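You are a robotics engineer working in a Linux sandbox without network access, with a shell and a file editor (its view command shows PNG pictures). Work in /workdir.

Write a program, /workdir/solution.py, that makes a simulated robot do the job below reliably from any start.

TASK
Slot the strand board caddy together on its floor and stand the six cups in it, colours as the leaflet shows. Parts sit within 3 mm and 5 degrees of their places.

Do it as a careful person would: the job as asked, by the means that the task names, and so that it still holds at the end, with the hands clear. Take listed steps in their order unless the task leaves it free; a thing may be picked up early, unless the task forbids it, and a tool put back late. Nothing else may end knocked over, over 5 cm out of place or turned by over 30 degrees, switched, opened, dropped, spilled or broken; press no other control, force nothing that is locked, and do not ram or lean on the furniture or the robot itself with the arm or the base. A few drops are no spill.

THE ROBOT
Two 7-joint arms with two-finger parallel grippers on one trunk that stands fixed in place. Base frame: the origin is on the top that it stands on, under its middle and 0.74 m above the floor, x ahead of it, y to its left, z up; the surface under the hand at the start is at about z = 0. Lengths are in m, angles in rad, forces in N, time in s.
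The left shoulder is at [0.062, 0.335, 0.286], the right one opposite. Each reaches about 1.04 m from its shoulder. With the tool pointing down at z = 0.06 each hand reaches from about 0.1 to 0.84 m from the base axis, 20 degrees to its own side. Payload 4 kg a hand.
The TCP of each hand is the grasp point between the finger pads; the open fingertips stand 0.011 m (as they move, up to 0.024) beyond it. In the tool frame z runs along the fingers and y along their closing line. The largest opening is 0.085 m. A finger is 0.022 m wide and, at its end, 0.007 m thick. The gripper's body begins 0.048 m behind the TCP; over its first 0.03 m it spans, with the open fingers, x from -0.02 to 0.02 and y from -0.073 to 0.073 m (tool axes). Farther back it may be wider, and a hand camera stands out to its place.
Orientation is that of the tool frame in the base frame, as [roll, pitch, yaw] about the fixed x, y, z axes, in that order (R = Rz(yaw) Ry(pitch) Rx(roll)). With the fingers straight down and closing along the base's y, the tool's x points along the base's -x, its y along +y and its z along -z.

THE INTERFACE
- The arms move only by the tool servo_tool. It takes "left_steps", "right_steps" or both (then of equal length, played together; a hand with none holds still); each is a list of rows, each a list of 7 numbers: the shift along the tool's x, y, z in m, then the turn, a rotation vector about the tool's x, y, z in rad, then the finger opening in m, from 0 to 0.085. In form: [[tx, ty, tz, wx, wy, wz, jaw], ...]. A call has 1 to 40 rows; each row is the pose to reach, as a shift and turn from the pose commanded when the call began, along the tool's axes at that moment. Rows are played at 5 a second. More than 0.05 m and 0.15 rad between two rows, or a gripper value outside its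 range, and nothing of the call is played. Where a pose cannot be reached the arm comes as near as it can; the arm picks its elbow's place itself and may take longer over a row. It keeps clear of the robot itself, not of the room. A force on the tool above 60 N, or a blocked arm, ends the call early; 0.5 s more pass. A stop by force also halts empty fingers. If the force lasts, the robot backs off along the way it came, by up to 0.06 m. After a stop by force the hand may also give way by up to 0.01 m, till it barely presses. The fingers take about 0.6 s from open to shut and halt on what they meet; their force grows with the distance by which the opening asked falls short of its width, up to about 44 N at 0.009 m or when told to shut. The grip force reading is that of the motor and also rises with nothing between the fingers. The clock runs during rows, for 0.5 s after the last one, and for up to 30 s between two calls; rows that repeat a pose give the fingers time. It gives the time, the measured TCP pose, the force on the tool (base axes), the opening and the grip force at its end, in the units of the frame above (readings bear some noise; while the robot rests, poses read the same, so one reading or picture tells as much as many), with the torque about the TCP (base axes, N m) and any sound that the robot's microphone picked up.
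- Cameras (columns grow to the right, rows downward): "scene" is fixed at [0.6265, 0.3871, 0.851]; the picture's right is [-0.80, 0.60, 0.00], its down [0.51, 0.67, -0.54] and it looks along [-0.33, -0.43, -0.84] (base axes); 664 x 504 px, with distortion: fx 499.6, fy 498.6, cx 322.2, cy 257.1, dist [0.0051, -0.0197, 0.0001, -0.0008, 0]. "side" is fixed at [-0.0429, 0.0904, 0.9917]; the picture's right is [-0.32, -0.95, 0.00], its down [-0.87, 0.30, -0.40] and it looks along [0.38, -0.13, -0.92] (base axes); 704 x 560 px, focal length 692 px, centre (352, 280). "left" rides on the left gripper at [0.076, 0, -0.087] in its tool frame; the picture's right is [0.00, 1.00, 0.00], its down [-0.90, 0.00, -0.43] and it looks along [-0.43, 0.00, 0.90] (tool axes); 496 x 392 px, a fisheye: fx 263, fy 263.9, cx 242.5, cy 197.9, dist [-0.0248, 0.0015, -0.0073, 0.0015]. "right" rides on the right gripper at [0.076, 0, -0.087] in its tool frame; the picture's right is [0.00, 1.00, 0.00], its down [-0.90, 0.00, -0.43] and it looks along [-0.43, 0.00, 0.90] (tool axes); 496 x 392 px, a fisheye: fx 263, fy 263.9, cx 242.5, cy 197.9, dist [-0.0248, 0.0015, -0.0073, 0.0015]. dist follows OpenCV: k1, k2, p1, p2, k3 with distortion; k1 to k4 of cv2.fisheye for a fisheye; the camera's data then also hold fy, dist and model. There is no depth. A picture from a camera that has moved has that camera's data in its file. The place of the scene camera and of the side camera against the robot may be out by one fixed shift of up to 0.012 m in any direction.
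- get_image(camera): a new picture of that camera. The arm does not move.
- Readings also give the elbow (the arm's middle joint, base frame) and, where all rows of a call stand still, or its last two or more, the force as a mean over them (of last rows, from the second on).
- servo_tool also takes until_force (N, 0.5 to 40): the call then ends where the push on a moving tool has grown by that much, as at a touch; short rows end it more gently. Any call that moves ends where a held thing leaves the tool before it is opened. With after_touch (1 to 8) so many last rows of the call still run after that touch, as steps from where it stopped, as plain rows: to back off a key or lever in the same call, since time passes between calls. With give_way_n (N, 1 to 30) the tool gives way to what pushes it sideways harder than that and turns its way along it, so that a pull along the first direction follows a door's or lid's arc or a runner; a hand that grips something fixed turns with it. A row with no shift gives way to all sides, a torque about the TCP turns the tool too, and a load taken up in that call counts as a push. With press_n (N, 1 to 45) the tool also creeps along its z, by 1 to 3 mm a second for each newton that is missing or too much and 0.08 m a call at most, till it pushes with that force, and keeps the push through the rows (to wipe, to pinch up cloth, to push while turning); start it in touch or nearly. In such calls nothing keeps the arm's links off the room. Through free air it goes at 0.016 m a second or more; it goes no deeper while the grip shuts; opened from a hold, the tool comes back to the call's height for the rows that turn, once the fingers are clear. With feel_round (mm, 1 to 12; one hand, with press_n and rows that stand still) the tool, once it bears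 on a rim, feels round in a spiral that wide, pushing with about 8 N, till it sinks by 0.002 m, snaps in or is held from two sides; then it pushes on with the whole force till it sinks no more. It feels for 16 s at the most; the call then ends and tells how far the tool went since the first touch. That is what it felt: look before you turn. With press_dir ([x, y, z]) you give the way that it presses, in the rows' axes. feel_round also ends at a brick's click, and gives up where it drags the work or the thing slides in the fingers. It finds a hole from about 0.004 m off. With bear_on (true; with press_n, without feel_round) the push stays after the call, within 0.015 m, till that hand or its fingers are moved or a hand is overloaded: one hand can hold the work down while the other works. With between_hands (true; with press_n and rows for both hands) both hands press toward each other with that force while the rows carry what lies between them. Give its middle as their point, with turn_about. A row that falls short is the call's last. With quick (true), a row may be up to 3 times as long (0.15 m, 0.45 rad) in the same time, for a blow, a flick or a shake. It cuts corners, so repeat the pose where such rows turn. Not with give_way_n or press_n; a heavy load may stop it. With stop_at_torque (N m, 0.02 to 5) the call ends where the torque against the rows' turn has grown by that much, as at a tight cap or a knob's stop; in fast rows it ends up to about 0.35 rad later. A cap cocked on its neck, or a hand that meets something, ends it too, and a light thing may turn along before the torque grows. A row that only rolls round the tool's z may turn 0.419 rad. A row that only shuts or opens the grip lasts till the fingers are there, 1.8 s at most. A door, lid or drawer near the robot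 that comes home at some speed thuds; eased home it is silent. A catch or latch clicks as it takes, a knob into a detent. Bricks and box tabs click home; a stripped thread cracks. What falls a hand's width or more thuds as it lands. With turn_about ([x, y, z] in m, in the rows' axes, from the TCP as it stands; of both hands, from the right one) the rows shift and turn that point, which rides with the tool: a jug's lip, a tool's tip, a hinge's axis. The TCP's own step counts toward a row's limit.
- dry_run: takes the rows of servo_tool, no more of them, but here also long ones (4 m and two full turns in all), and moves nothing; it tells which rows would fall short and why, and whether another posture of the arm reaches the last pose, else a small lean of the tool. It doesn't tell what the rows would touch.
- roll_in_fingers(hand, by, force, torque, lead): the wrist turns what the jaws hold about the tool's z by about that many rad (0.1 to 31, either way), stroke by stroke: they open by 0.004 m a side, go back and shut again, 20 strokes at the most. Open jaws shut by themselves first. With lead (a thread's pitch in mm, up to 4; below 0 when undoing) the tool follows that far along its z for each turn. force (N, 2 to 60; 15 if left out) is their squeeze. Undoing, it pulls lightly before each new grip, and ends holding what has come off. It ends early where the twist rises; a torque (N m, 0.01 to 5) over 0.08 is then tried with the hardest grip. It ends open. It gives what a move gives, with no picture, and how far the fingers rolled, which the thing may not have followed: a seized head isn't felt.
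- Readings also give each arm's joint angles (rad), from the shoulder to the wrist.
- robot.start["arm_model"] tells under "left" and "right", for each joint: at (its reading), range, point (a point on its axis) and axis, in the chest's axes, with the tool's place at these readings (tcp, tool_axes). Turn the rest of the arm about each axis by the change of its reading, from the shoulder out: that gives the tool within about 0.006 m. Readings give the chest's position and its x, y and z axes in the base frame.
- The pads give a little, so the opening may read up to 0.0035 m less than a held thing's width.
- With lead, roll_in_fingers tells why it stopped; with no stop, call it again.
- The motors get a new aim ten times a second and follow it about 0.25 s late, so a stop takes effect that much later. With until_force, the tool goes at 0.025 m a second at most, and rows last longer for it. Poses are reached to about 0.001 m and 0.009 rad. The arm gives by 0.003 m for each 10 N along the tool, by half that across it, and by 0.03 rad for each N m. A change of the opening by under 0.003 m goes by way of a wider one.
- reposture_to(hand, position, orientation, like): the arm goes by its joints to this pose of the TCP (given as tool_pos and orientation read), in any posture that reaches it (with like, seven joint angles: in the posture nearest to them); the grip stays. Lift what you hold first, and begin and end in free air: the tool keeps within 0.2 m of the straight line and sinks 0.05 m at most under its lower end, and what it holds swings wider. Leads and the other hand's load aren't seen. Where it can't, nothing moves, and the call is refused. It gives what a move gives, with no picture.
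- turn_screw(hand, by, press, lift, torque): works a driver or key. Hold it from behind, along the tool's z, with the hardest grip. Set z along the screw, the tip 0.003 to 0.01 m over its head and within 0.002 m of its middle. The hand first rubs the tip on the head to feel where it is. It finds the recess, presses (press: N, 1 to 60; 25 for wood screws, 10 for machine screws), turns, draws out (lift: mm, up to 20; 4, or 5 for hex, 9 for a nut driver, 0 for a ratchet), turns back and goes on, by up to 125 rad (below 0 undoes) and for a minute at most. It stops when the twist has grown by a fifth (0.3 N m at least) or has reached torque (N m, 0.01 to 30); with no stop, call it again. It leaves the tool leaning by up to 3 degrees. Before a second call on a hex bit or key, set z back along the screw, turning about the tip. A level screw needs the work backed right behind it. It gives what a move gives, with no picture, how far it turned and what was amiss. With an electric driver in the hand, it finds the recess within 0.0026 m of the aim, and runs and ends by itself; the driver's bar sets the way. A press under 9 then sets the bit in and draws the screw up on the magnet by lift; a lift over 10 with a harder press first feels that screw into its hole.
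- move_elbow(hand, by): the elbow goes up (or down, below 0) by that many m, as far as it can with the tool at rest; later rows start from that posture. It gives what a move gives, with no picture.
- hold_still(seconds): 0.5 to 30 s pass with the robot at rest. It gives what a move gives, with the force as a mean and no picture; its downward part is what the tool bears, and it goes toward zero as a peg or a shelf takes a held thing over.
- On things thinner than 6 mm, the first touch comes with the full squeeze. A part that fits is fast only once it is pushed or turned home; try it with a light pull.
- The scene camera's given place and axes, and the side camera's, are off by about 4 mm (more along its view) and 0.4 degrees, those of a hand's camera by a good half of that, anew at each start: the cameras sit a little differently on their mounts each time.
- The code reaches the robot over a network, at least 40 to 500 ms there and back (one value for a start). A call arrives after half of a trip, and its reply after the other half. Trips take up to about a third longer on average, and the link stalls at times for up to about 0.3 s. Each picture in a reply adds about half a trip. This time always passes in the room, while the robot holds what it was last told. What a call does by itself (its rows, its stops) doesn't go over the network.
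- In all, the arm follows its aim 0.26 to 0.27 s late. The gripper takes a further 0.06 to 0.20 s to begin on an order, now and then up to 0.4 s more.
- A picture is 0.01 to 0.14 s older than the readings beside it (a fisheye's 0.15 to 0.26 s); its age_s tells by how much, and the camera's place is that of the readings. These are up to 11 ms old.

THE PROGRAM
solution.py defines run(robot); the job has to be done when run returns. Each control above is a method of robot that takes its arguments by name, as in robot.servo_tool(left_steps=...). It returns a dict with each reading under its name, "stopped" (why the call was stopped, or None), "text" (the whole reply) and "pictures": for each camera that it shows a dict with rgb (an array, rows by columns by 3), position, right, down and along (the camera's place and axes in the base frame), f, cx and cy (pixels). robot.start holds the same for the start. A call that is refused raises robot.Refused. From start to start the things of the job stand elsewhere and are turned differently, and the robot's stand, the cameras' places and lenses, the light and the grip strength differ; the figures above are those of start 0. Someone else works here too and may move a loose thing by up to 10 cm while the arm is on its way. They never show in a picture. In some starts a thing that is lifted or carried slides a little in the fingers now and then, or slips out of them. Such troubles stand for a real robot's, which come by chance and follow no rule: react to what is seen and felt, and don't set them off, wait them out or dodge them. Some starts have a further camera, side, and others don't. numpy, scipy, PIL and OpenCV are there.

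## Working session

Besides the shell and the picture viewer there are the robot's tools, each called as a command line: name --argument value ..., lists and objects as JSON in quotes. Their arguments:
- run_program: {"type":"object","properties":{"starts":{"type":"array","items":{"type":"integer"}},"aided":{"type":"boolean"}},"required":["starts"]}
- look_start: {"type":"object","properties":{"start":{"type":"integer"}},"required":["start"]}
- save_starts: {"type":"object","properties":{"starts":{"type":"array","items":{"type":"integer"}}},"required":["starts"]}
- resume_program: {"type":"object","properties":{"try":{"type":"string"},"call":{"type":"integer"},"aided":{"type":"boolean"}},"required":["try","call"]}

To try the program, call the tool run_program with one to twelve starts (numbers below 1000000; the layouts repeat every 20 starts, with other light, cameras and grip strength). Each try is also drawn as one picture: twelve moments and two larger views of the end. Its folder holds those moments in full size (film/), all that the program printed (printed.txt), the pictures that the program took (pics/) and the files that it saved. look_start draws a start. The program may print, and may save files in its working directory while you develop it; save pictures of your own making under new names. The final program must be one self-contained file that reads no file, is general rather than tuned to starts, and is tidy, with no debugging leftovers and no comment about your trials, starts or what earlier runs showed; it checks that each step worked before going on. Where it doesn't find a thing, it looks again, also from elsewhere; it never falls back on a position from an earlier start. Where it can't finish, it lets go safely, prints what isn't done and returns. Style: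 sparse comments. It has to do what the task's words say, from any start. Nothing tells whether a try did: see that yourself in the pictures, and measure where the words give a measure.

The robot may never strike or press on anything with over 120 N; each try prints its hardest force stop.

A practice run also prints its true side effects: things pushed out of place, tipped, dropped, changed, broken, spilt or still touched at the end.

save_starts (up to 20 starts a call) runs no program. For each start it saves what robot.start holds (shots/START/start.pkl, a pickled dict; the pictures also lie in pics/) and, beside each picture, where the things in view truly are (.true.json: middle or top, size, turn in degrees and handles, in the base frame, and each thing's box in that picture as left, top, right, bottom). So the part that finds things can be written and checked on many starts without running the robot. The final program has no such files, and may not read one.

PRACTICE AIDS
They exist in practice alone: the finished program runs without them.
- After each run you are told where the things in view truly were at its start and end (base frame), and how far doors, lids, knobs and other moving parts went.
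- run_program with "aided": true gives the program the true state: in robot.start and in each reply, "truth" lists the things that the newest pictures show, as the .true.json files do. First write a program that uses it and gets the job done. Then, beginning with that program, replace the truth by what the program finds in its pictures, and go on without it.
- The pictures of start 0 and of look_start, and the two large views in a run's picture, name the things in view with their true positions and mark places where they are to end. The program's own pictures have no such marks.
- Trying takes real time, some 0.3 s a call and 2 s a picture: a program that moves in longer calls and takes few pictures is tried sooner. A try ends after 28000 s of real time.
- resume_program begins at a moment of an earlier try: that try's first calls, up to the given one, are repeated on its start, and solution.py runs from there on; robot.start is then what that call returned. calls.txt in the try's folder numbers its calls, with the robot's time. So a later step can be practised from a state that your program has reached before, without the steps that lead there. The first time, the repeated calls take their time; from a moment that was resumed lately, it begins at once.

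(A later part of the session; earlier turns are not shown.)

```bash
cd /workdir; cat src/a_geom.py src/b_vision.py
```

```text
"""Slot the strand board caddy together and stand the six cups in it."""
import contextlib
import itertools

import cv2
import numpy as np
from scipy.spatial import ConvexHull
from scipy.spatial.transform import Rotation

# The kit, in metres.
PITCH, THICK, WALL = 0.063, 0.009, 0.044
FLOOR_TOP, RACK_TOP, RACK_FOOT, RACK_PITCH = 0.012, 0.022, 0.006, 0.036
TAB, CUP_HALF, CUP_TOP, CUP_TAPER = 0.011, 0.0253, 0.062, 0.905
RACK_ORDER = ('side', 'cross', 'cross', 'side', 'cross', 'cross', 'handle')
COLOURS = ('red', 'yellow', 'blue')


class Trouble(Exception):
    """A step did not work out."""


class Lost(Trouble):
    """What a hand held has left it, somewhere near these spots."""

    def __init__(self, arm, spots):
        super().__init__(f'the {arm.held} slipped out of the {arm.name} hand')
        self.arm, self.spots = arm, spots


# ---------------------------------------------------------------- frames

def frame(p=(0, 0, 0), turn=(0, 0, 0)):
    T = np.eye(4)
    T[:3, :3] = Rotation.from_rotvec(turn).as_matrix()
    T[:3, 3] = p
    return T


def flat(x, y, yaw, z=0.0):
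    return frame((x, y, z), (0, 0, yaw))


def shift(x=0.0, y=0.0, z=0.0):
    return frame((x, y, z))


def inv(T):
    out = np.eye(4)
    out[:3, :3] = T[:3, :3].T
    out[:3, 3] = -T[:3, :3].T @ T[:3, 3]
    return out


def apply(T, points):
    return np.asarray(points) @ T[:3, :3].T + T[:3, 3]


def twist(T):
    return np.r_[T[:3, 3], Rotation.from_matrix(T[:3, :3]).as_rotvec()]


def apart(A, B):
    d = twist(inv(A) @ B)
    return np.linalg.norm(d[:3]), np.linalg.norm(d[3:])


def heading(T):
    return np.arctan2(T[1, 0], T[0, 0])


def wrap(angle):
    return (angle + np.pi) % (2 * np.pi) - np.pi


def unit(v):
    return v / (np.linalg.norm(v, axis=-1, keepdims=True) + 1e-12)


DOWN = frame(turn=(np.pi, 0, 0))
HALF_TURN = flat(0, 0, np.pi)


def pointing_down(p, yaw, pitch=0.0):
    return flat(p[0], p[1], yaw, p[2]) @ DOWN @ frame(turn=(0, pitch, 0))


# ---------------------------------------------------------------- shapes

def box(x0, x1, y0, y1, z0, z1):
    return np.array(list(itertools.product((x0, x1), (y0, y1), (z0, z1))), float)


def prism(outline, half):
    return np.array([(x, y, z) for x, z in outline for y in (-half, half)], float)


def half_spaces(solids):
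    out = []
    for corners in solids:
        planes = np.unique(ConvexHull(corners).equations.round(7), axis=0)
        out.append(planes[np.arange(8) % len(planes)])
    return np.array(out)


def rim_points(solids, step):
    """Points along the edges of convex solids, and across their faces."""
    out = []
    for corners in solids:
        hull = ConvexHull(corners)
        pairs = {tuple(sorted(p)) for s in hull.simplices for p in itertools.combinations(s, 2)}
        for i, j in pairs:
            n = int(np.linalg.norm(corners[i] - corners[j]) / step) + 2
            out.append(np.linspace(corners[i], corners[j], n))
    points = np.vstack(out)
    return points[np.unique((points / (0.5 * step)).round(), axis=0, return_index=True)[1]]


def rounded(corners):
    """Outline through (x, z, radius) corners."""
    out = []
    for i, (x, z, r) in enumerate(corners):
        c = np.array([x, z])
        a = c + r * unit(np.array(corners[i - 1][:2]) - c)
        b = c + r * unit(np.array(corners[(i + 1) % len(corners)][:2]) - c)
        out += [(1 - t) ** 2 * a + 2 * t * (1 - t) * c + t * t * b for t in (0, .33, .67, 1)] if r else [c]
    return np.array(out)


def mirrored(half):
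    return half + [(-x, z, r) for x, z, r in half[::-1]]


def ring_edges(lower, upper, hole=False):
    """Edges (start, end, normal, normal) of the solid between two like outlines."""
    axis = unit(np.mean(upper - lower, axis=0))
    step = np.roll(lower, -1, axis=0) - lower
    turn = np.sign(np.cross(lower, step).sum(axis=0) @ axis) * (-1 if hole else 1)
    sides = turn * unit(np.cross(step, upper - lower))
    edges = []
    for i in range(len(lower)):
        j = (i + 1) % len(lower)
        if np.linalg.norm(step[i]) > 0.004:
            edges += [(lower[i], lower[j], -axis, sides[i]), (upper[i], upper[j], axis, sides[i])]
        if turn * np.cross(step[i - 1], step[i]) @ axis > 0:
            edges.append((lower[i], upper[i], sides[i - 1], sides[i]))
    return edges


def level_ring(outline, z0, z1, hole=False, taper=1.0):
    return ring_edges(np.array([(x * taper, y * taper, z0) for x, y in outline]),
                      np.array([(x, y, z1) for x, y in outline]), hole)


def rectangle(x, y, hx, hy, r=0.0):
    return rounded([(x - hx, y - hy, r), (x + hx, y - hy, r), (x + hx, y + hy, r), (x - hx, y + hy, r)])


class Shape:
    def __init__(self, solids, edges=(), step=0.003):
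        self.corners = np.vstack(solids)
        self.middle = (self.corners.min(axis=0) + self.corners.max(axis=0)) / 2
        self.planes = half_spaces(solids)
        self.skin = rim_points(solids, 0.008) if edges else None
        samples = []
        for a, b, n1, n2 in edges:
            length = np.linalg.norm(b - a)
            spare = min(0.0015, 0.2 * length) / length
            for t in np.linspace(spare, 1 - spare, max(4, int(length / step))):
                samples.append((a + t * (b - a), unit(b - a), n1, n2))
        self.samples = np.array(samples)


def board_shape(half_outline, blocks, hole=None):
    """Blocks are convex outlines that fill the board's half; those off the middle are mirrored."""
    edges = []
    for outline, inner in ((rounded(mirrored(half_outline)), False), (hole, True)):
        if outline is not None:
            faces = prism(outline, THICK / 2)
            edges += ring_edges(faces[0::2], faces[1::2], inner)
    blocks = blocks + [[(-x, z) for x, z in b] for b in blocks if min(x for x, _ in b) > 0]
    return Shape([prism(b, THICK / 2) for b in blocks], edges)


def notch(x, mouth, foot, way):
    return [(x - way * 0.005, mouth, 0.0025), (x - way * 0.005, foot, 0),
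            (x + way * 0.005, foot, 0), (x + way * 0.005, mouth, 0.0025)]


def block(x0, x1, root, end, cut0=0.0, cut1=0.0):
    way = np.sign(end - root)
    return [(x0, root), (x0, end - way * cut0), (x0 + cut0, end), (x1 - cut1, end), (x1, end - way * cut1), (x1, root)]


def kit_shapes():
    mid, near, far, c = WALL / 2, PITCH / 2, 1.5 * PITCH, 0.002
    side = board_shape(
        [(0.048, 0, 0), (0.048, -TAB, c), (0.078, -TAB, c), (0.078, 0, 0), (0.113, 0, 0), (0.113, WALL, 0.005)]
        + notch(far, WALL, mid, -1) + notch(near, WALL, mid, -1),
        [block(-0.113, 0.113, 0, mid), block(0.048, 0.078, 0, -TAB), block(-0.0265, 0.0265, mid, WALL, c, c),
         block(0.0365, 0.0895, mid, WALL, c, c), block(0.0995, 0.113, mid, WALL, c, 0.004)])
    cross = board_shape(
        notch(PITCH, 0, mid, 1) + [(0.0815, 0, 0), (0.0815, WALL, 0.005), (0.005, WALL, 0.0025), (0.005, mid, 0)],
        [block(0.005, 0.0815, mid, WALL, c, 0.004), block(-0.058, 0.058, mid, 0), block(0.068, 0.0815, mid, 0)])
    handle = board_shape(
        notch(near, 0, mid, 1) + notch(far, 0, mid, 1)
        + [(0.113, 0, 0), (0.113, WALL, 0.005), (0.088, WALL, 0.005), (0.0576, 0.12, 0.009)],
        [block(-0.113, 0.113, mid, WALL, 0.004, 0.004), block(-0.0265, 0.0265, mid, 0), block(0.0365, 0.0895, mid, 0),
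         block(0.0995, 0.113, mid, 0), [(-0.0875, WALL), (0.0875, WALL), (0.0755, 0.074), (-0.0755, 0.074)],
         [(0.041, 0.074), (0.0755, 0.074), (0.065, 0.1), (0.041, 0.1)],
         [(-0.065, 0.1), (0.065, 0.1), (0.06, 0.113), (0.05, 0.12), (-0.05, 0.12), (-0.06, 0.113)]],
        rectangle(0, 0.087, 0.0415, 0.0128, 0.0115))
    edges = level_ring(rectangle(0, 0, 0.117, 0.085), -FLOOR_TOP, 0)
    for x, y in itertools.product((-PITCH, PITCH), repeat=2):
        edges += [e for e in level_ring(rectangle(x, y, 0.0153, 0.0047), -FLOOR_TOP, 0, True) if e[2][2] > 0.9]
    floor = Shape([box(-0.117, 0.117, *y, -FLOOR_TOP, 0) for y in ((-0.085, -0.0677), (-0.0583, 0.0583), (0.0677, 0.085))]
                  + [box(*x, -0.07, 0.07, -FLOOR_TOP, 0) for x in ((-0.117, -0.0783), (-0.0477, 0.0477), (0.0783, 0.117))],
                  edges)
    rack = Shape([box(-0.122, 0.122, -0.126, 0.126, 0, RACK_TOP)], level_ring(rectangle(0, 0, 0.122, 0.126), 0, RACK_TOP))
    h = CUP_HALF
    solid = box(-h, h, -h, h, 0, CUP_TOP)
    solid[::2, :2] *= CUP_TAPER
    cup = Shape([solid], level_ring(rectangle(0, 0, h, h, 0.003), 0, CUP_TOP, taper=CUP_TAPER), 0.002)
    leaflet = Shape([np.array([(x, y, z) for x in (-0.21, 0.21) for y, z in ((0, 0), (0.193, 0.265), (0.193, 0))])])
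    foot = Shape([box(-0.11, 0.071, -0.027, 0.027, 0.083, 0.11), box(-0.048, 0.048, -0.046, 0.046, 0, 0.083)])
    return dict(side=side, cross=cross, handle=handle, floor=floor, rack=rack, cup=cup, leaflet=leaflet, foot=foot)


SHAPES = kit_shapes()


class Body:
    """A thing of the kit. With a parent, its pose is given in the parent's frame. One that is astray may lie anyhow."""

    def __init__(self, kind, pose, parent=None, colour='wood', shape=None):
        self.kind, self.shape, self.colour = kind, shape or SHAPES[kind], colour
        self.local, self.parent, self.astray = pose, parent, False

    @property
    def pose(self):
        return self.local if self.parent is None else self.parent.pose @ self.local

    @property
    def middle(self):
        return apply(self.pose, self.shape.middle)

    def put(self, pose, parent=None):
        self.parent = parent
        self.local = pose if parent is None else inv(parent.pose) @ pose

    @property
    def turns(self):
        """The turns about its upright after which it looks the same."""
        return np.arange(0, 6, np.pi / 2 if self.kind == 'cup' else np.pi)

    def off(self, pose):
        """Distance and angle from a pose."""
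        middle = shift(*self.shape.middle)
        return np.min([apart(pose @ flat(0, 0, turn) @ middle, self.pose @ middle) for turn in self.turns], axis=0)

    def __str__(self):
        return f'{self.colour} cup' if self.kind == 'cup' else self.kind + ' board' * (self.kind in RACK_ORDER)


def placed_planes(planes, T):
    normals = planes[..., :3] @ T[:3, :3].T
    return np.concatenate([normals, (planes[..., 3] - normals @ T[:3, 3])[..., None]], axis=-1)


def gaps(planes, points):
    """How far the points lie outside these solids; below 0 inside."""
    return (np.einsum('skc,nc->nsk', planes[..., :3], points) + planes[..., 3]).max(axis=2).min(axis=1)


def rack_slot(index, kind):
    return shift(0, (index - 3) * RACK_PITCH, RACK_FOOT + TAB * (kind == 'side'))


# ---------------------------------------------------------------- gripper

def tip_reach(jaw):
    return np.interp(jaw, (0, 0.02, 0.054, 0.085), (0.0245, 0.024, 0.0195, 0.011))


def gripper_solids(jaw):
    h, tip = jaw / 2, tip_reach(jaw)
    wide, rear = np.interp(jaw, (0, 0.02, 0.054, 0.085), (0.063, 0.065, 0.067, 0.066)), -0.066 - 0.2 * jaw
    solids = [box(-0.02, 0.02, -0.042, 0.042, -0.097, -0.048), box(-0.038, 0.038, -0.038, 0.038, -0.145, -0.097),
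              box(-0.058, -0.03, -0.024, 0.024, -0.118, -0.077), box(0.038, 0.094, -0.016, 0.016, -0.115, -0.073),
              box(0.03, 0.092, -0.046, 0.046, -0.168, -0.138)]
    for s in (-1, 1):
        knuckle = [(h + 0.002, tip - 0.037), (h + 0.015, tip - 0.037), (h + 0.03, tip - 0.045),
                   (wide, rear), (0.04, -0.09), (0.012, -0.06)]
        solids += [box(-0.011, 0.011, s * h, s * (h + 0.007), tip - 0.038, tip),
                   box(-0.011, 0.011, s * (h + 0.007), s * (h + 0.0135), tip - 0.038, tip - 0.007),
                   np.array([(x, s * y, z) for y, z in knuckle for x in (-0.0195, 0.0195)])]
    return solids


def hand_body(pose, jaw):
    return Body('hand', pose, colour='robot', shape=Shape(gripper_solids(jaw)))


_GRIPPERS = {}


def gripper(jaw):
    """Half spaces and skin points of the gripper in the tool frame."""
    key = round(jaw / 0.002)
    if key not in _GRIPPERS:
        solids = gripper_solids(key * 0.002)
        _GRIPPERS[key] = half_spaces(solids), np.vstack([rim_points(solids[:5], 0.014), rim_points(solids[5:], 0.008)])
    return _GRIPPERS[key]


# ---------------------------------------------------------------- pictures

PLANAR = np.array([0.03, 0.03, 0, 0, 0, 0.3])
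ROUGH = (0.012, 0.006, 0.003, 0.0012, 0.0008)
FINE = (0.004, 0.002, 0.0012, 0.0008)
MOUNT_PLAY = np.array([0.003, 0.003, 0.003, 0.005, 0.005, 0.005])
CONTRAST = {'lit': (1, 0, 0), 'rack': (-0.5, -1.5, 2), 'wood': (2.2, -1.7, -0.5), 'red': (1, -1, 0),
            'yellow': (0.6, 0.4, -1.1), 'blue': (-1, -0.3, 1.2)}


class Mount:
    """How a camera really sits against its given place."""

    def __init__(self):
        self.local, self.tint = np.eye(4), None


def camera_pose(picture):
    axes = np.array([picture[k] for k in ('right', 'down', 'along')], float).T
    return frame(picture['position'], Rotation.from_matrix(axes).as_rotvec())


class View:
    def __init__(self, picture, mount, hand=None, jaw=0.085, links=()):
        self.data, self.mount, self.hand, self.jaw, self.links = picture, mount, hand, jaw, links
        self.rgb = np.ascontiguousarray(picture['rgb'][..., :3]).astype(np.float32)
        self.given = camera_pose(picture)
        self.focal = np.array([picture['f'], picture.get('fy', picture['f'])], float)
        self.centre = np.array([picture['cx'], picture['cy']], float)
        self.dist = np.r_[picture.get('dist', []), np.zeros(5)]
        self.fisheye = picture.get('model') == 'fisheye'
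        self.size = np.array(self.rgb.shape[1::-1])
        self.labels = None

    @property
    def pose(self):
        return self.given @ self.mount.local

    def lens(self, p):
        x, y, z, k = p[..., 0], p[..., 1], p[..., 2], self.dist
        if self.fisheye:
            r = np.hypot(x, y) + 1e-12
            t = np.minimum(np.arctan2(r, z), 1.45)
            s = t * t
            gain = t * (1 + s * (k[0] + s * (k[1] + s * (k[2] + s * k[3])))) / r
            u, v = x * gain, y * gain
        else:
            u, v = x / np.maximum(z, 1e-3), y / np.maximum(z, 1e-3)
            s = np.minimum(u * u + v * v, 1.0)
            gain = 1 + s * (k[0] + s * (k[1] + s * k[4]))
            u, v = (u * gain + 2 * k[2] * u * v + k[3] * (s + 2 * u * u),
                    v * gain + 2 * k[3] * u * v + k[2] * (s + 2 * v * v))
        return np.stack([u, v], axis=-1) * self.focal + self.centre

    def project(self, points):
        return self.lens(apply(inv(self.pose), points))

    def on_plane(self, pixel, z):
        goal = (np.asarray(pixel, float) - self.centre) / self.focal
        ray = np.r_[goal, 1.0]
        for _ in range(30):
            ray[:2] += goal - (self.lens(ray) - self.centre) / self.focal
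        T = self.pose
        ray = T[:3, :3] @ ray
        return T[:3, 3] + ray * (z - T[2, 3]) / min(ray[2], -0.05)

    def inside(self, uv, margin=3):
        ok = np.all((uv > margin) & (uv < self.size - 1 - margin), axis=-1)
        return ok & (np.linalg.norm(uv - self.centre, axis=-1) < 1.0 * self.focal[0] - margin) if self.fisheye else ok

    def sample(self, image, uv):
        grid = np.clip(uv.reshape(len(uv), -1, 2), -9, 9999).astype(np.float32)
        out = cv2.remap(image, grid[..., 0], grid[..., 1], cv2.INTER_LINEAR)
        return out.reshape(uv.shape[:-1] + image.shape[2:])

    def own_hand(self):
        if self.hand is None:
            return np.zeros((0, 8, 4))
        planes = np.delete(gripper(self.jaw)[0], 3, axis=0)
        return placed_planes(planes - [0, 0, 0, 0.0015], self.hand)


def first_hits(eye, points, planes):
    """For rays from the eye (0) through the points (1): where each first meets a solid, which, and on what face."""
    if not len(planes) or not len(points):
        return np.full(len(points), np.inf), np.zeros(len(points), int), np.zeros((len(points), 3))
    rate = ((points - eye) @ planes[..., :3].reshape(-1, 3).T).reshape(len(points), -1, 8)
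    rate[np.abs(rate) < 1e-12] = 1e-12
    t = -(planes[..., :3] @ eye + planes[..., 3]) / rate
    entries = np.where(rate < 0, t, -np.inf)
    enter, leave = entries.max(axis=2), np.where(rate > 0, t, np.inf).min(axis=2)
    enter = np.where((enter < leave) & (enter > 0), enter, np.inf)
    which, rows = enter.argmin(axis=1), np.arange(len(points))
    return enter[rows, which], which, planes[which, entries[rows, which].argmax(axis=1), :3]


def visible_edges(view, body, scene):
    """Edge samples of a body that the view should show: place, tangent, outward way, and which contrast."""
    T, eye = body.pose, view.pose[:3, 3]
    local = body.shape.samples
    point = apply(T, local[:, 0])
    n1, n2 = local[:, 2] @ T[:3, :3].T, local[:, 3] @ T[:3, :3].T
    sight = unit(eye - point)
    f1, f2 = (n1 * sight).sum(axis=1), (n2 * sight).sum(axis=1)
    crease = (f1 > 0) & (f2 > 0)
    first = np.where(crease, n1[:, 2] > n2[:, 2], f1 > 0)[:, None]
    seen, other = np.where(first, n1, n2), np.where(first, n2, n1)
    lit = (seen[:, 2] > 0.8) & (body.colour == 'wood')
    keep = np.where(crease, lit & (other[:, 2] < 0.5), (f1 > 0) | (f2 > 0)) & view.inside(view.project(point), 5)
    local, point, seen, other, lit, crease, sight = (a[keep] for a in (local, point, seen, other, lit, crease, sight))
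    tangent = local[:, 1] @ T[:3, :3].T
    out = unit(np.cross(tangent, sight))
    along_face = other - seen * (other * seen).sum(axis=1, keepdims=True)
    out *= np.where((out * along_face).sum(axis=1) > 0, 1, -1)[:, None]
    bodies = [body] + [b for b in scene if b is not body]
    planes = np.concatenate([placed_planes(b.shape.planes, b.pose) for b in bodies] + [view.own_hand()])
    colour = np.concatenate([[b.colour] * len(b.shape.planes) for b in bodies] + [['hand'] * len(view.own_hand())])
    span = np.linalg.norm(eye - point, axis=1)
    pixel = (span / view.focal[0])[:, None]
    front = 1 - 0.005 / span
    keep = first_hits(eye, point + 0.1 * pixel * out, planes)[0] > front
    t, which, face = first_hits(eye, point + np.maximum(2.5 * pixel, 0.0012) * out, planes)
    alike = np.isfinite(t) & (colour[which] == body.colour)
    keep &= ((t > front) | (crease & alike)) & (~alike | (lit & (face[:, 2] < 0.5)))
    if body.colour == 'wood':
        keep &= ~(np.isfinite(t) & np.isin(colour[which], ('red', 'yellow', 'paper')))
    weights = np.where(lit[:, None], CONTRAST['lit'], CONTRAST[body.colour])
    return local[keep, 0], tangent[keep], out[keep], weights[keep]


def measure_edges(view, body, scene, reach):
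    """Look across each expected edge for the real one, up to reach metres away."""
    local, tangent, out, weights = visible_edges(view, body, scene)
    if not len(local):
        return None
    point = apply(body.pose, local)
    uv = view.project(point)
    along = unit(view.project(point + 1e-4 * tangent) - uv)
    across = along[:, ::-1] * [1, -1]
    outward = ((view.project(point + 1e-4 * out) - uv) * across).sum(axis=1) / 1e-4
    across *= np.sign(outward)[:, None]
    span = np.clip(np.abs(outward) * reach, 2.0, 30.0)
    steps = np.arange(-int(span.max()) - 2, int(span.max()) + 2.1, 0.5)
    line = uv[:, None] + steps[:, None] * across[:, None]
    profile = sum(view.sample(view.rgb, line + k * along[:, None]) for k in (-1, 0, 1)) / 3
    clipped = np.where(np.abs(steps) < span[:, None] + 1, profile[..., 0], 255).min(axis=1) > 236
    profile = np.einsum('nsc,nc->ns', profile, weights)
    drop = (profile[:, :-4] + profile[:, 1:-3] - profile[:, 3:-1] - profile[:, 4:]) / 2
    steps = steps[2:-2]
    drop *= view.inside(line[:, 2:-2])
    peak = (drop[:, 1:-1] >= drop[:, :-2]) & (drop[:, 1:-1] > drop[:, 2:])
    ratio = np.abs(steps[1:-1]) / span[:, None]
    score = np.where(peak & (ratio <= 1), drop[:, 1:-1] * (1 - 0.5 * ratio ** 2), 0)
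    rows, best = np.arange(len(uv)), score.argmax(axis=1) + 1
    a, b, c = drop[rows, best - 1], drop[rows, best], drop[rows, best + 1]
    offset = steps[best] + 0.25 * np.clip((a - c) / np.minimum(a - 2 * b + c, -1e-6), -1, 1)
    weight = np.clip((score.max(axis=1) - 5) / 25, 0, 1)
    keep = ~clipped | (weight > 0.15)
    return [a[keep] for a in (local, uv + offset[:, None] * across, across, weight, span)] if keep.any() else None


def lineage(body):
    return [] if body is None else [body] + lineage(getattr(body, 'parent', None))


class Fit:
    """Moves things and camera mounts (free: thing -> play per axis) till their edges lie on those in the views."""

    def __init__(self, views, bodies, scene, free, reaches=(0.006, 0.003, 0.0012, 0.0008)):
        self.free = {thing: np.asarray(play, float) for thing, play in free.items()}
        self.origin = {thing: thing.local for thing in free}
        self.spread = {thing: play.copy() for thing, play in self.free.items()}
        self.found = []
        for reach in reaches:
            found = [(v, b, measure_edges(v, b, scene, reach)) for v in views for b in bodies]
            self.found = [f for f in found if f[2] is not None]
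            for softness in (0.6, 0.35, 0.2, 0.2):
                self.step(softness)

    def residual(self, view, body, edges):
        local, target, across = edges[:3]
        p = apply(inv(view.pose) @ body.pose, local)
        return p, ((view.lens(p) - target) * across).sum(axis=1)

    def step(self, softness):
        things = list(self.free)
        play = np.concatenate([self.free[t] for t in things] + [[0.5]])
        moved = np.concatenate([twist(inv(self.origin[t]) @ t.local) for t in things] + [[0]])
        use = play > 0
        stiff = 1 / np.where(use, play, 1) ** 2
        H, g = np.diag(stiff), stiff * moved
        for view, body, edges in self.found:
            p, r = self.residual(view, body, edges)
            uv = view.lens(p)
            slope = np.stack([((view.lens(p + 1e-5 * e) - uv) * edges[2]).sum(axis=1) / 1e-5 for e in np.eye(3)], axis=1)
            J = np.zeros((len(r), len(play)))
            J[:, -1] = 1
            for i, thing in enumerate(things):
                if thing is view.mount:
                    J[:, 6 * i:6 * i + 6] = -np.c_[slope, np.cross(p, slope)]
                elif thing in lineage(body):
                    back = inv(thing.pose) @ view.pose
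                    way = slope @ back[:3, :3].T
                    J[:, 6 * i:6 * i + 6] = np.c_[way, np.cross(apply(back, p), way)]
            w = edges[3] / (1 + (r / np.maximum(softness * edges[4], 0.5)) ** 2) ** 2 / 0.7 ** 2
            H += (J.T * w) @ J
            g += (J.T * w) @ r
        cover = np.linalg.inv(H[np.ix_(use, use)])
        change, spread = np.zeros(len(play)), np.zeros(len(play))
        change[use], spread[use] = -cover @ g[use], np.sqrt(np.diag(cover))
        for i, thing in enumerate(things):
            thing.local = thing.local @ frame(change[6 * i:6 * i + 3], change[6 * i + 3:6 * i + 6])
            self.spread[thing] = spread[6 * i:6 * i + 6]

    def agreement(self, body=None, view=None):
        """Share of the expected edge samples that lie on an edge in the picture, and how many do."""
        hits = [(np.abs(self.residual(v, b, e)[1]) < 1.0) & (e[3] > 0.15) for v, b, e in self.found
                if body in (None, b) and view in (None, v)]
        hits = np.concatenate(hits) if hits else np.zeros(1, bool)
        return hits.mean(), int(hits.sum())

    def undo(self):
        for thing, local in self.origin.items():
            thing.local = local
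```

```bash
cd /workdir; cp -r src bak/src_026; cat src/b_z_grain.py src/c_find.py src/c_z_fallen.py
```

```text
class Grain:
    """The marks along a held board's top edge; how they shift in the hand's picture tells how it has slid."""

    def __init__(self, view, body):
        self.first, self.eye = body.local, (inv(view.hand) @ view.pose)[:3, 3]
        self.angles = np.arange(-1.12, 0.33, 1 / view.focal[1])
        rays = np.c_[np.sin(self.angles), 0 * self.angles, np.cos(self.angles)]
        eye = self.eye * (1, 0, 1) + (0, body.local[1, 3], 0)
        span = first_hits(eye, eye + rays, placed_planes(body.shape.planes, body.local))[0]
        on_board = np.isfinite(span)
        points = eye + np.interp(self.angles, self.angles[on_board], span[on_board])[:, None] * rays
        self.pixels = view.project(apply(view.hand, points[:, None] + np.outer(np.linspace(-0.003, 0.003, 9), (0, 1, 0))))
        level = view.sample(view.rgb, self.pixels).mean(axis=(1, 2))
        past_palm = np.cumsum(level > 0.7 * np.median(level)) > 1
        self.used = np.flatnonzero(np.convolve(on_board & (past_palm | (self.angles > -0.96)), np.ones(7), 'same') > 6.5)
        self.points, self.marks = points[self.used], self.read(view)[self.used]

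    def read(self, view):
        level = np.log(view.sample(view.rgb, self.pixels).mean(axis=2) + 12)
        slope = np.gradient(cv2.GaussianBlur(level, (0, 0), 0.9), axis=0)
        slope -= cv2.GaussianBlur(slope, (0, 0), 5)
        return slope / np.sqrt(cv2.GaussianBlur(slope ** 2, (0, 0), 7) + 0.004 ** 2)

    def slid(self, view, last):
        """The board's pose in the hand now, and how well its marks match."""
        now = self.read(view)
        table = np.pad(self.marks @ now.T, ((0, 0), (1, 2))) / np.sqrt((self.marks ** 2).sum() * (now[self.used] ** 2).sum())
        x, z, rows = self.points[:, 0], self.points[:, 2], np.arange(len(self.points))
        best = before = twist(last @ inv(self.first))[[0, 2, 4]]
        for steps, counts in (((0.0005, 0.0008, 0.014), (12, 22, 10)), ((0.0002, 0.0003, 0.004), (5, 6, 6)),
                              ((0.00007, 0.0001, 0.0013), (4, 5, 4))):
            grid = np.stack(np.meshgrid(*(s * np.arange(-n, n + 1) for s, n in zip(steps, counts))), axis=-1).reshape(-1, 3) + best
            dx, dz, pitch = grid.T[..., None].astype(np.float32)
            cos, sin = np.cos(pitch), np.sin(pitch)
            angle = np.arctan2(cos * x + sin * z + dx - self.eye[0], cos * z - sin * x + dz - self.eye[2])
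            at = np.clip((angle - self.angles[0]) / (self.angles[1] - self.angles[0]) + 1, 0, len(now) + 1)
            low = at.astype(int)
            match = (table[rows, low] * (low + 1 - at) + table[rows, low + 1] * (at - low)).sum(axis=1)
            pick = np.argmax(match - 0.03 * np.sqrt(np.abs(grid - before) / (0.002, 0.005, 0.006)).sum(axis=1))
            best = grid[pick]
        return frame((best[0], 0, best[1]), (0, best[2], 0)) @ self.first, match[pick]


# ---------------------------------------------------------------- finding things

LABELS = ('unseen', 'table', 'rack', 'wood', 'white', 'red', 'yellow', 'blue', 'other')
CELL = 0.004


def robot_mask(view):
    mask = np.zeros(view.rgb.shape[:2], np.uint8)
    back = inv(view.pose)
    for a, b, radius in view.links:
        for p in apply(back, np.linspace(a, b, 16)):
            span = np.linalg.norm(p)
            if span > radius + 0.02 and p[2] > 0.3 * span:
                stretch = 1.1 if view.fisheye else (span / p[2]) ** 1.5
                size = view.focal[0] * stretch * np.tan(np.arcsin((radius + 0.01) / span))
                cv2.circle(mask, np.int32(view.lens(p)).tolist(), int(size), 1, -1)
    if view.hand is not None:
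        solids = gripper_solids(view.jaw)
        for corners in solids[:2] + solids[5:]:
            p = apply(back @ view.hand, np.vstack([corners, (corners + np.roll(corners, 1, axis=0)) / 2]))
            cv2.fillConvexPoly(mask, cv2.convexHull(np.int32(view.lens(p))), 1)
    pixels = np.stack(np.meshgrid(*map(np.arange, view.size)), axis=-1)
    return (cv2.dilate(mask, np.ones((9, 9))) > 0) | ~view.inside(pixels, 1)


def tints(view):
    """The smoothed picture, its red and blue against its green, and where it shows nothing of the room."""
    smooth = cv2.GaussianBlur(view.rgb, (0, 0), 0.8)
    level = np.log(smooth + 8)
    return smooth, level[..., ::2] - level[..., 1:2], robot_mask(view) | (smooth.max(axis=2) < 14)


def table_tint(views):
    """The commonest tint where one camera's views meet the table."""
    points, seen = np.array(list(itertools.product(np.arange(0.05, 0.53, 0.015), np.arange(-0.45, 0.45, 0.015), [0]))), [np.zeros((1, 2))]
    for view in views:
        _, tint, unseen = tints(view)
        uv = view.project(points)
        u, v = np.int32(uv[view.inside(uv)]).T
        seen.append(tint[v, u][~unseen[v, u]])
    seen = np.vstack(seen)
    seen = seen[::1 + len(seen) // 1500]
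    near = np.linalg.norm(seen[:, None] - seen, axis=2) < 0.04
    return seen[near[near.sum(axis=1).argmax()]].mean(axis=0)


def label(view):
    """Each pixel's index in LABELS; colours are judged against the table's."""
    if view.labels is None:
        smooth, tint, unseen = tints(view)
        a, b = np.moveaxis(tint - view.mount.tint, -1, 0)
        table = np.hypot(a + 0.01, b - 0.01) < 0.085
        unseen |= table & (smooth[..., 2] > 248)
        pale = (a > 0.05) & (a < 0.37) & (b > -0.37) & (b < 0.13)
        bright = smooth[..., 0] > min(1.25 * np.median(np.r_[smooth[..., 0][table & ~unseen], 120]), 235)
        view.labels = np.select(
            [unseen, table, np.hypot(a + 0.06, b - 0.17) < 0.09, pale & (a - b > 0.17), pale & bright,
             (a > 0.4) & (b > 0.1 - 0.25 * a), (b < -0.37) & (a < 0.45 - 0.15 * b), (b > 0.26) & (a < 0.08)], range(8), 8).astype(np.uint8)
    return view.labels


def labels_at(view, points):
    u, v = np.moveaxis(np.clip(np.rint(view.project(points)), 0, view.size - 1).astype(int), -1, 0)
    return label(view)[v, u]


def worth(rest=-1.0, **values):
    return np.array([0] + [values.get(name, rest) for name in LABELS[1:]], np.float32)


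LOOKS_LIKE = {'wood': worth(-0.2, wood=1, white=0.8, table=-1), 'rack': worth(-0.6, rack=1, wood=0, white=0),
              'paper': worth(0.45, white=1, table=-1, rack=-1, other=0),
              **{c: worth(-0.6, table=-1, **{c: 1}) for c in COLOURS}}


def likeness(views, bodies, scene):
    """The share of the things' expected pixels that have their colour, and the share of them that is in sight."""
    corners = np.vstack([apply(b.pose, b.shape.corners) for b in bodies])
    middle = (corners.min(axis=0) + corners.max(axis=0)) / 2
    marks = np.linspace(-1, 1, 50) * np.linalg.norm(corners - middle, axis=1).max()
    everything = bodies + [b for b in scene if b not in bodies]
    planes = np.concatenate([placed_planes(b.shape.planes, b.pose) for b in everything])
    owner = np.concatenate([[i] * len(b.shape.planes) for i, b in enumerate(everything)])
    fits = np.array([LOOKS_LIKE[b.colour] > 0.5 for b in bodies])
    good = seen = sight = 0
    for view in views:
        eye = view.pose[:3, 3]
        points = middle + np.stack(np.meshgrid(marks, marks), axis=-1).reshape(-1, 2) @ np.linalg.svd([middle - eye])[2][1:]
        points = points[np.isfinite(first_hits(eye, points, planes[owner < len(bodies)])[0])]
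        labels = labels_at(view, points)
        first = owner[first_hits(eye, points, planes)[1]]
        use = (first < len(bodies)) & (labels > 0)
        good, seen = good + fits[first[use], labels[use]].sum(), seen + use.sum()
        sight = max(sight, use.sum() / max(len(use), 1))
    return good / max(seen, 1), sight


class Chart:
    """Views laid over one another on level planes above a part of the table."""

    def __init__(self, views, low=(-0.15, -0.95), high=(0.95, 0.85)):
        self.views, self.planes = views, {}
        self.grid = np.stack(np.meshgrid(*(np.arange(a, b, CELL) for a, b in zip(low, high))), axis=-1)

    def evidence(self, z, values):
        if z not in self.planes:
            points = np.dstack([self.grid, np.full(self.grid.shape[:2], z)])
            self.planes[z] = np.array([labels_at(view, points) for view in self.views])
        return values[self.planes[z]].sum(axis=0) / ((self.planes[z] > 0).sum(axis=0) + 0.3).astype(np.float32)

    def bare(self):
        return self.evidence(0.0, worth(-0.25, table=1)) > 0.1

    def guesses(self, body, levels, yaws, count):
        """Likely places of a thing that keeps its height and lean: (score, pose), the best first."""
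        rest = shift(*-body.pose[:2, 3]) @ body.pose
        size = np.linalg.norm(apply(rest, body.shape.corners)[:, :2], axis=1).max()
        reach = int((size + 0.03) / CELL)
        cells = np.stack(np.meshgrid(*[CELL * np.arange(-reach, reach + 1)] * 2), axis=-1)
        values = LOOKS_LIKE[body.colour]
        maps = [self.evidence(z, values) for z in levels] + [self.evidence(levels[0], worth(0, table=1) - (values > 0.5))]
        planes = placed_planes(body.shape.planes, rest)
        outside = [gaps(planes, np.insert(cells.reshape(-1, 2), 2, z, axis=1)).reshape(cells.shape[:2]) for z in levels]
        parts = [gap < 0.001 for gap in outside] + [(outside[0] > 0.006) & (outside[0] < 0.026)]
        shares = [0.6 / len(levels)] * len(levels) + [0.4]
        parts = [np.float32(share * part / part.sum()) for share, part in zip(shares, parts)]
        best, best_yaw = np.full(self.grid.shape[:2], -9, np.float32), np.zeros(self.grid.shape[:2])
        for yaw in yaws:
            turn = cv2.getRotationMatrix2D((reach, reach), -np.degrees(yaw), 1)
            score = sum(cv2.filter2D(image, -1, cv2.warpAffine(part, turn, part.shape), borderType=cv2.BORDER_CONSTANT)
                        for image, part in zip(maps, parts))
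            best_yaw[score > best], best = yaw, np.maximum(best, score)
        found = []
        for _ in range(count):
            at = np.unravel_index(best.argmax(), best.shape)
            found.append((best[at], flat(*self.grid[at], best_yaw[at]) @ rest))
            best[np.linalg.norm(self.grid - self.grid[at], axis=-1) < 1.2 * size] = -9
        return found


def read_pattern(views, leaflet):
    """The colours in the leaflet's picture from above: two rows of three squares, 37 mm apart."""
    across, up = np.meshgrid(np.arange(-0.23, 0.23, 0.002), np.arange(0.33, -0.02, -0.002))
    face = apply(leaflet.pose, np.dstack([across, up * 0.589, up * 0.808]))
    readings = []
    for view in views:
        labels = labels_at(view, face)
        shares = np.array([cv2.blur(np.float32(labels == LABELS.index(c)), (7, 7)) for c in COLOURS])
        squares = np.array([np.roll(shares, (-18 * row, -int(18.5 * column)), axis=(1, 2)) for row in (0, 1) for column in (0, 1, 2)])
        between = np.roll(shares.sum(axis=0), (-9, -9), axis=(0, 1)) + np.roll(shares.sum(axis=0), (-9, -28), axis=(0, 1))
        score = squares.max(axis=1).min(axis=0) - between / 2
        row, column = np.unravel_index(score.argmax(), score.shape)
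        reading = tuple(COLOURS[i] for i in squares[:, :, row, column].argmax(axis=1))
        if score.max() > 0.5 and sorted(reading) == sorted(2 * COLOURS):
            readings.append(reading)
    return max(readings, key=readings.count, default=None)


LEVELS = {'floor': [0.011], 'rack': [0.021], 'cup': [0.058, 0.03, 0.005], 'leaflet': [0.002, 0.08]}
SYMMETRY = {'floor': np.pi, 'rack': np.pi / 2, 'cup': np.pi / 2}


def standing_guesses(chart, body, count):
    step = 0.1 if body.kind == 'cup' else 0.04
    yaws = np.arange(-0.28, 0.29, 0.035) if body.kind == 'leaflet' else np.arange(-0.5, 0.5, step / SYMMETRY[body.kind]) * SYMMETRY[body.kind]
    return chart.guesses(body, LEVELS[body.kind], yaws, count)


class Findings:
    """The kit and its surroundings as the first views show them."""

    def __init__(self, views):
        for mount in {view.mount for view in views}:
            mount.tint = table_tint([view for view in views if view.mount is mount])
        chart = Chart(views)
        self.missing, self.leaflets, self.cups, self.pattern = [], [], [], None
        self.floor = Body('floor', shift(z=FLOOR_TOP))
        self.rack = Body('rack', np.eye(4), colour='rack')
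        self.boards = [Body(kind, rack_slot(i, kind), self.rack) for i, kind in enumerate(RACK_ORDER)]
        for body, least in ((self.floor, 0.6), (self.rack, 0.3)):
            score, body.local = standing_guesses(chart, body, 1)[0]
            self.missing += [str(body)] * int(score < least)
        turns = [self.rack.local @ flat(0, 0, k * np.pi / 2) for k in range(4)]
        self.rack.local = max(turns, key=lambda T: likeness(views, [Body('handle', T @ self.boards[-1].local)], [])[0])
        for colour in COLOURS:
            for score, T in standing_guesses(chart, Body('cup', np.eye(4), colour=colour), 2):
                self.cups.append(Body('cup', T, colour=colour))
                self.missing += [f'{colour} cup'] * int(score < 0.42 or likeness(views, self.cups[-1:], [])[0] < 0.55)
        for score, T in standing_guesses(chart, Body('leaflet', flat(0, 0, -np.pi / 2), colour='paper'), 3):
            leaflet = Body('leaflet', T, colour='paper')
            if score > 0.2 and likeness(views, [leaflet], [])[0] > 0.42 and all(apart(T, b.pose)[0] > 0.4 for b in self.leaflets):
                self.leaflets.append(leaflet)
                self.pattern = self.pattern or read_pattern(views, leaflet)
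        self.missing += ['colour pattern'] * (self.pattern is None)
        bare = chart.bare()
        self.table = np.array([chart.grid[0, bare.sum(axis=0) > 25, 0].max(), chart.grid[bare.sum(axis=1) > 50, 0, 1].max()]) - 0.015
        for body in [self.floor, self.rack] + self.cups:
            corners = apply(body.pose, body.shape.corners)[:, :2]
            outline = corners + 0.015 * unit(corners - body.pose[:2, 3])
            bare = cv2.fillConvexPoly(np.uint8(bare), cv2.convexHull(np.int32((outline - chart.grid[0, 0]) / CELL)), 1)
        self.corner, self.elbow_room = chart.grid[0, 0], CELL * cv2.distanceTransform(bare, cv2.DIST_L2, 5)

    def bare_round(self, x, y):
        """How far the table is bare round a point, the kit's own parts aside."""
        column, row = np.clip(np.int32((np.array([x, y]) - self.corner) / CELL), 0, np.array(self.elbow_room.shape[::-1]) - 1)
        return self.elbow_room[row, column]


# ---------------------------------------------------------------- finding what has fallen

ANY_WAY = np.array([0.01, 0.01, 0.01, 0.15, 0.15, 0.15])


def distance_to(body, points):
    return gaps(body.shape.planes, apply(inv(body.pose), points))


class Relief:
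    """Depths of the wood that two views, side by side, both show."""
    FOCAL, HALF, NEAREST, RANGE = 330.0, 250, 24, 112

    def __init__(self, views, spot):
        self.view, eyes = views[0], [view.pose[:3, 3] for view in views]
        across, sight = unit(eyes[1] - eyes[0]), spot - np.mean(eyes, axis=0)
        along = unit(sight - across * (sight @ across))
        self.axes, self.eye = np.c_[across, np.cross(along, across), along], eyes[0]
        spare = self.NEAREST + self.RANGE
        u, v = np.meshgrid(np.arange(-self.HALF - spare, self.HALF), np.arange(-self.HALF, self.HALF))
        rays = np.dstack([u + 30, v, np.full(u.shape, self.FOCAL)]) @ self.axes.T / self.FOCAL
        pictures = [np.uint8(view.sample(view.rgb, view.project(eye + rays))) for view, eye in zip(views, eyes)]
        matcher = cv2.StereoSGBM_create(self.NEAREST, self.RANGE, 5, P1=400, P2=2400, disp12MaxDiff=1, preFilterCap=31,
                                        uniquenessRatio=12, speckleWindowSize=120, speckleRange=1, mode=cv2.STEREO_SGBM_MODE_HH)
        parallax, rays = matcher.compute(*pictures)[:, spare:] / 16, rays[:, spare:]
        depth = self.FOCAL * np.linalg.norm(eyes[1] - eyes[0]) / np.maximum(parallax, 1)
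        points = self.eye + rays * depth[..., None]
        wood = np.all([np.isin(labels_at(view, points), (3, 4)) for view in views], axis=0)
        good = wood & (parallax > self.NEAREST) & (np.abs(points[..., 2] - 0.07) < 0.075)
        self.depth, self.points = np.where(good, depth, 0), points[good]

    def sees_past(self, points):
        """Whether the sight goes on beyond these points."""
        local = (points - self.eye) @ self.axes
        u, v = np.moveaxis(np.int32(local[..., :2] / np.maximum(local[..., 2:], 0.01) * self.FOCAL + (self.HALF - 29.5, self.HALF + 0.5)), -1, 0)
        beyond = np.pad(self.depth, 1)[np.clip(v + 1, 0, 2 * self.HALF + 1), np.clip(u + 1, 0, 2 * self.HALF + 1)] > local[..., 2] + 0.003
        labels = labels_at(self.view, points)
        return beyond | (labels == 1) | ((labels == 2) & (points[..., 2] > RACK_TOP))


def stray_points(reliefs, scene, spot):
    """Wood that no known thing accounts for."""
    points = np.vstack([relief.points for relief in reliefs])
    points = points[np.unique((points / 0.002).round(), axis=0, return_index=True)[1]]
    points = points[(points[:, 2] > 0.003) & (np.linalg.norm(points[:, :2] - spot[:2], axis=1) < 0.3)]
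    for body in scene:
        points = points[distance_to(body, points) > (0.03 if body.kind == 'leaflet' else 0.003)]
    return points


def plane_guesses(points, eye):
    """Frames whose x-z plane may be the middle plane of a board among these points."""
    chance, rest = np.random.default_rng(0), points
    for _ in range(3):
        if len(rest) < 50:
            break
        a, b, c = rest[np.array([chance.choice(len(rest), 3, replace=False) for _ in range(500)]).T]
        normals, few = unit(np.cross(b - a, c - a)), rest[::len(rest) // 1500 + 1]
        best = (np.abs(few @ normals.T - (a * normals).sum(axis=1)) < 0.0015).sum(axis=0).argmax()
        face = rest[np.abs((rest - a[best]) @ normals[best]) < 0.002]
        middle = np.median(face, axis=0)
        axes = np.linalg.svd(face - face.mean(axis=0), full_matrices=False)[2]
        out = axes[2] * np.sign((eye - middle) @ axes[2])
        T = frame(middle - out * ((middle - face.mean(axis=0)) @ out + THICK / 2))
        T[:3, :3] = np.c_[axes[0], out, np.cross(axes[0], out)]
        yield T
        yield T @ frame(turn=(np.pi / 2, 0, 0))
        rest = rest[np.abs((rest - a[best]) @ normals[best]) > 0.003]
    a, b = points[chance.integers(len(points), size=(2, 300))]
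    off = np.linalg.norm(np.cross(points[::len(points) // 800 + 1, None] - a, unit(b - a)), axis=2)
    best = ((off < 0.005).sum(axis=0) * (np.linalg.norm(b - a, axis=1) > 0.04)).argmax()
    strip = points[np.linalg.norm(np.cross(points - a[best], unit(b - a)[best]), axis=1) < 0.007]
    way = np.linalg.svd(strip - strip.mean(axis=0), full_matrices=False)[2][0]
    for roll in np.arange(-0.75, 0.76, 0.25):
        yield flat(*strip.mean(axis=0)[:2], np.arctan2(way[1], way[0]), strip[:, 2].mean()) @ frame(turn=(0, -np.arcsin(way[2]), 0)) @ frame(turn=(roll, 0, 0))


def match_outlines(body, planes, points, reliefs):
    """For each plane, the score and the best pose of a board within it."""
    cell, size, angles = 0.002, 240, np.radians(np.arange(0, 360, 3))
    marks = cell * (np.arange(size) - size // 2)
    x, z = np.meshgrid(marks, marks)
    middle = shift(*body.shape.middle)
    inside = distance_to(Body(body.kind, inv(middle)), np.c_[x.ravel(), 0 * x.ravel(), z.ravel()]) < 0.0005
    turned = [cv2.warpAffine(np.float32(inside.reshape(x.shape)), cv2.getRotationMatrix2D((size // 2,) * 2, np.degrees(a), 1), x.shape)
              for a in angles]
    spectra = np.conj(np.fft.rfft2(np.fft.ifftshift(turned, axes=(1, 2))))
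    for plane in planes:
        faces = [apply(plane, np.dstack([x, 0 * x + y, z])) for y in (-0.003, 0.003)]
        local = apply(inv(plane), points)
        at = np.int32(local[(np.abs(local[:, 1]) < 0.0065) & (np.abs(local).max(axis=1) < marks[-1])][:, ::2] / cell + size // 2 + 0.5)
        image = np.zeros(x.shape, np.float32)
        image[at[:, 1], at[:, 0]] = 1
        image -= 1.5 * np.mean([relief.sees_past(face) for relief in reliefs for face in faces], axis=0)
        image -= 0.05 + (np.maximum(*faces)[..., 2] < 0)
        scores = np.fft.irfft2(spectra * np.fft.rfft2(image))
        turn, row, column = np.unravel_index(scores.argmax(), scores.shape)
        yield scores.max(), plane @ frame((marks[column], 0, marks[row]), (0, angles[turn], 0)) @ inv(middle)


def find_board(body, pairs, scene, spot):
    """Set a board to where it lies in these pairs of views; gives how sure that is, from 0 to 2."""
    views, reliefs = [view for pair in pairs for view in pair], [Relief(pair, spot) for pair in pairs]
    points = stray_points(reliefs, scene, spot)
    if len(points) < 150:
        return 0
    guesses = match_outlines(body, plane_guesses(points, np.mean([relief.eye for relief in reliefs], axis=0)), points, reliefs)
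    found = []
    for score, body.local in sorted(guesses, key=lambda guess: -guess[0])[:4]:
        fit = Fit(views, [body], scene, {body: ANY_WAY}, ROUGH[1:])
        share = np.mean(np.abs(distance_to(body, points)) < 0.0025)
        LOG('say', '   guess %.0f' % score, 'ag %.2f %d' % fit.agreement(), 'share %.2f' % share, mm(body.local), mm(inv(fit.origin[body]) @ body.local))
        found.append((fit.agreement()[0] + share, body.local))
    score, body.local = max(found, key=lambda guess: guess[0])
    return score


def silhouette(view, body):
    mask = np.zeros(view.rgb.shape[:2], np.uint8)
    corners = apply(body.pose, body.shape.corners)
    points = np.vstack([corners[:, None] * f + corners * (1 - f) for f in (0.25, 0.5)]).reshape(-1, 3)
    return cv2.fillConvexPoly(mask, cv2.convexHull(np.int32(view.project(points) + 0.5)), 1)


def find_cup(body, pairs, scene, spot):
    """Set a cup to where it lies in these pairs of views; gives how sure that is, from 0 to 2."""
    views, images = [view for pair in pairs for view in pair], []
    for view in views:
        image = worth(-0.4, table=-1, **{body.colour: 1})[label(view)]
        for other in scene:
            if other.colour in (body.colour, 'paper'):
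                image[(cv2.dilate(silhouette(view, other), np.ones((5, 5))) > 0) & (image > 0)] = 0
        images.append(image)
    marks = np.arange(-0.28, 0.28, 0.005)
    grid = np.stack(np.meshgrid(spot[0] + marks, spot[1] + marks, np.arange(0.025, 0.12, 0.007)), axis=-1)
    votes = sum(view.sample(cv2.blur(image, (31, 31)), view.project(grid)) for view, image in zip(views, images))
    centre, middle = grid[np.unravel_index(votes.argmax(), votes.shape)], shift(z=CUP_TOP / 2)

    def cover(T):
        body.local = T @ inv(middle)
        return sum(cv2.sumElems(image * silhouette(view, body))[0] for view, image in zip(views, images))

    def climb(T):
        best = cover(T)
        for size in (0.008, 0.004, 0.004, 0.002):
            for step in size * np.vstack([np.eye(6), -np.eye(6)]) * (1, 1, 1, 30, 30, 30):
                while (score := cover(nudged := shift(*step[:3]) @ T @ frame(turn=step[3:]))) > best:
                    best, T = score, nudged
        return best, T
    turns = [frame(centre, turn) for turn in itertools.product((-0.5, 0, 0.5), (-0.5, 0, 0.5), (-0.5, 0, 0.5))]
    block = max((climb(T) for T in sorted(turns, key=cover)[-3:]), key=lambda guess: guess[0])[1]
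    found = []
    for turn in np.pi / 2 * np.array([(0, 0, 0), (1, 0, 0), (-1, 0, 0), (0, 1, 0), (0, -1, 0), (2, 0, 0)]):
        body.local = climb(block @ frame(turn=turn))[1] @ inv(middle)
        fit = Fit(views, [body], scene, {body: ANY_WAY}, ROUGH[1:])
        sunk = min(0, apply(body.local, body.shape.corners)[:, 2].min() + 0.004)
        LOG('say', '   guess', 'ag %.2f %d' % fit.agreement(), 'cover %.0f' % cover(body.local @ middle), 'sunk %.1f' % (sunk * 1000), mm(body.local @ middle)[:3], body.local[:3, 2].round(2))
        found.append((fit.agreement()[0] + likeness(views, [body], scene)[0] + 20 * sunk, body.local))
    score, pose = max(found, key=lambda guess: guess[0])
    body.local = max((pose @ flat(0, 0, turn) for turn in body.turns), key=lambda T: T[2, 1])
    return score
```

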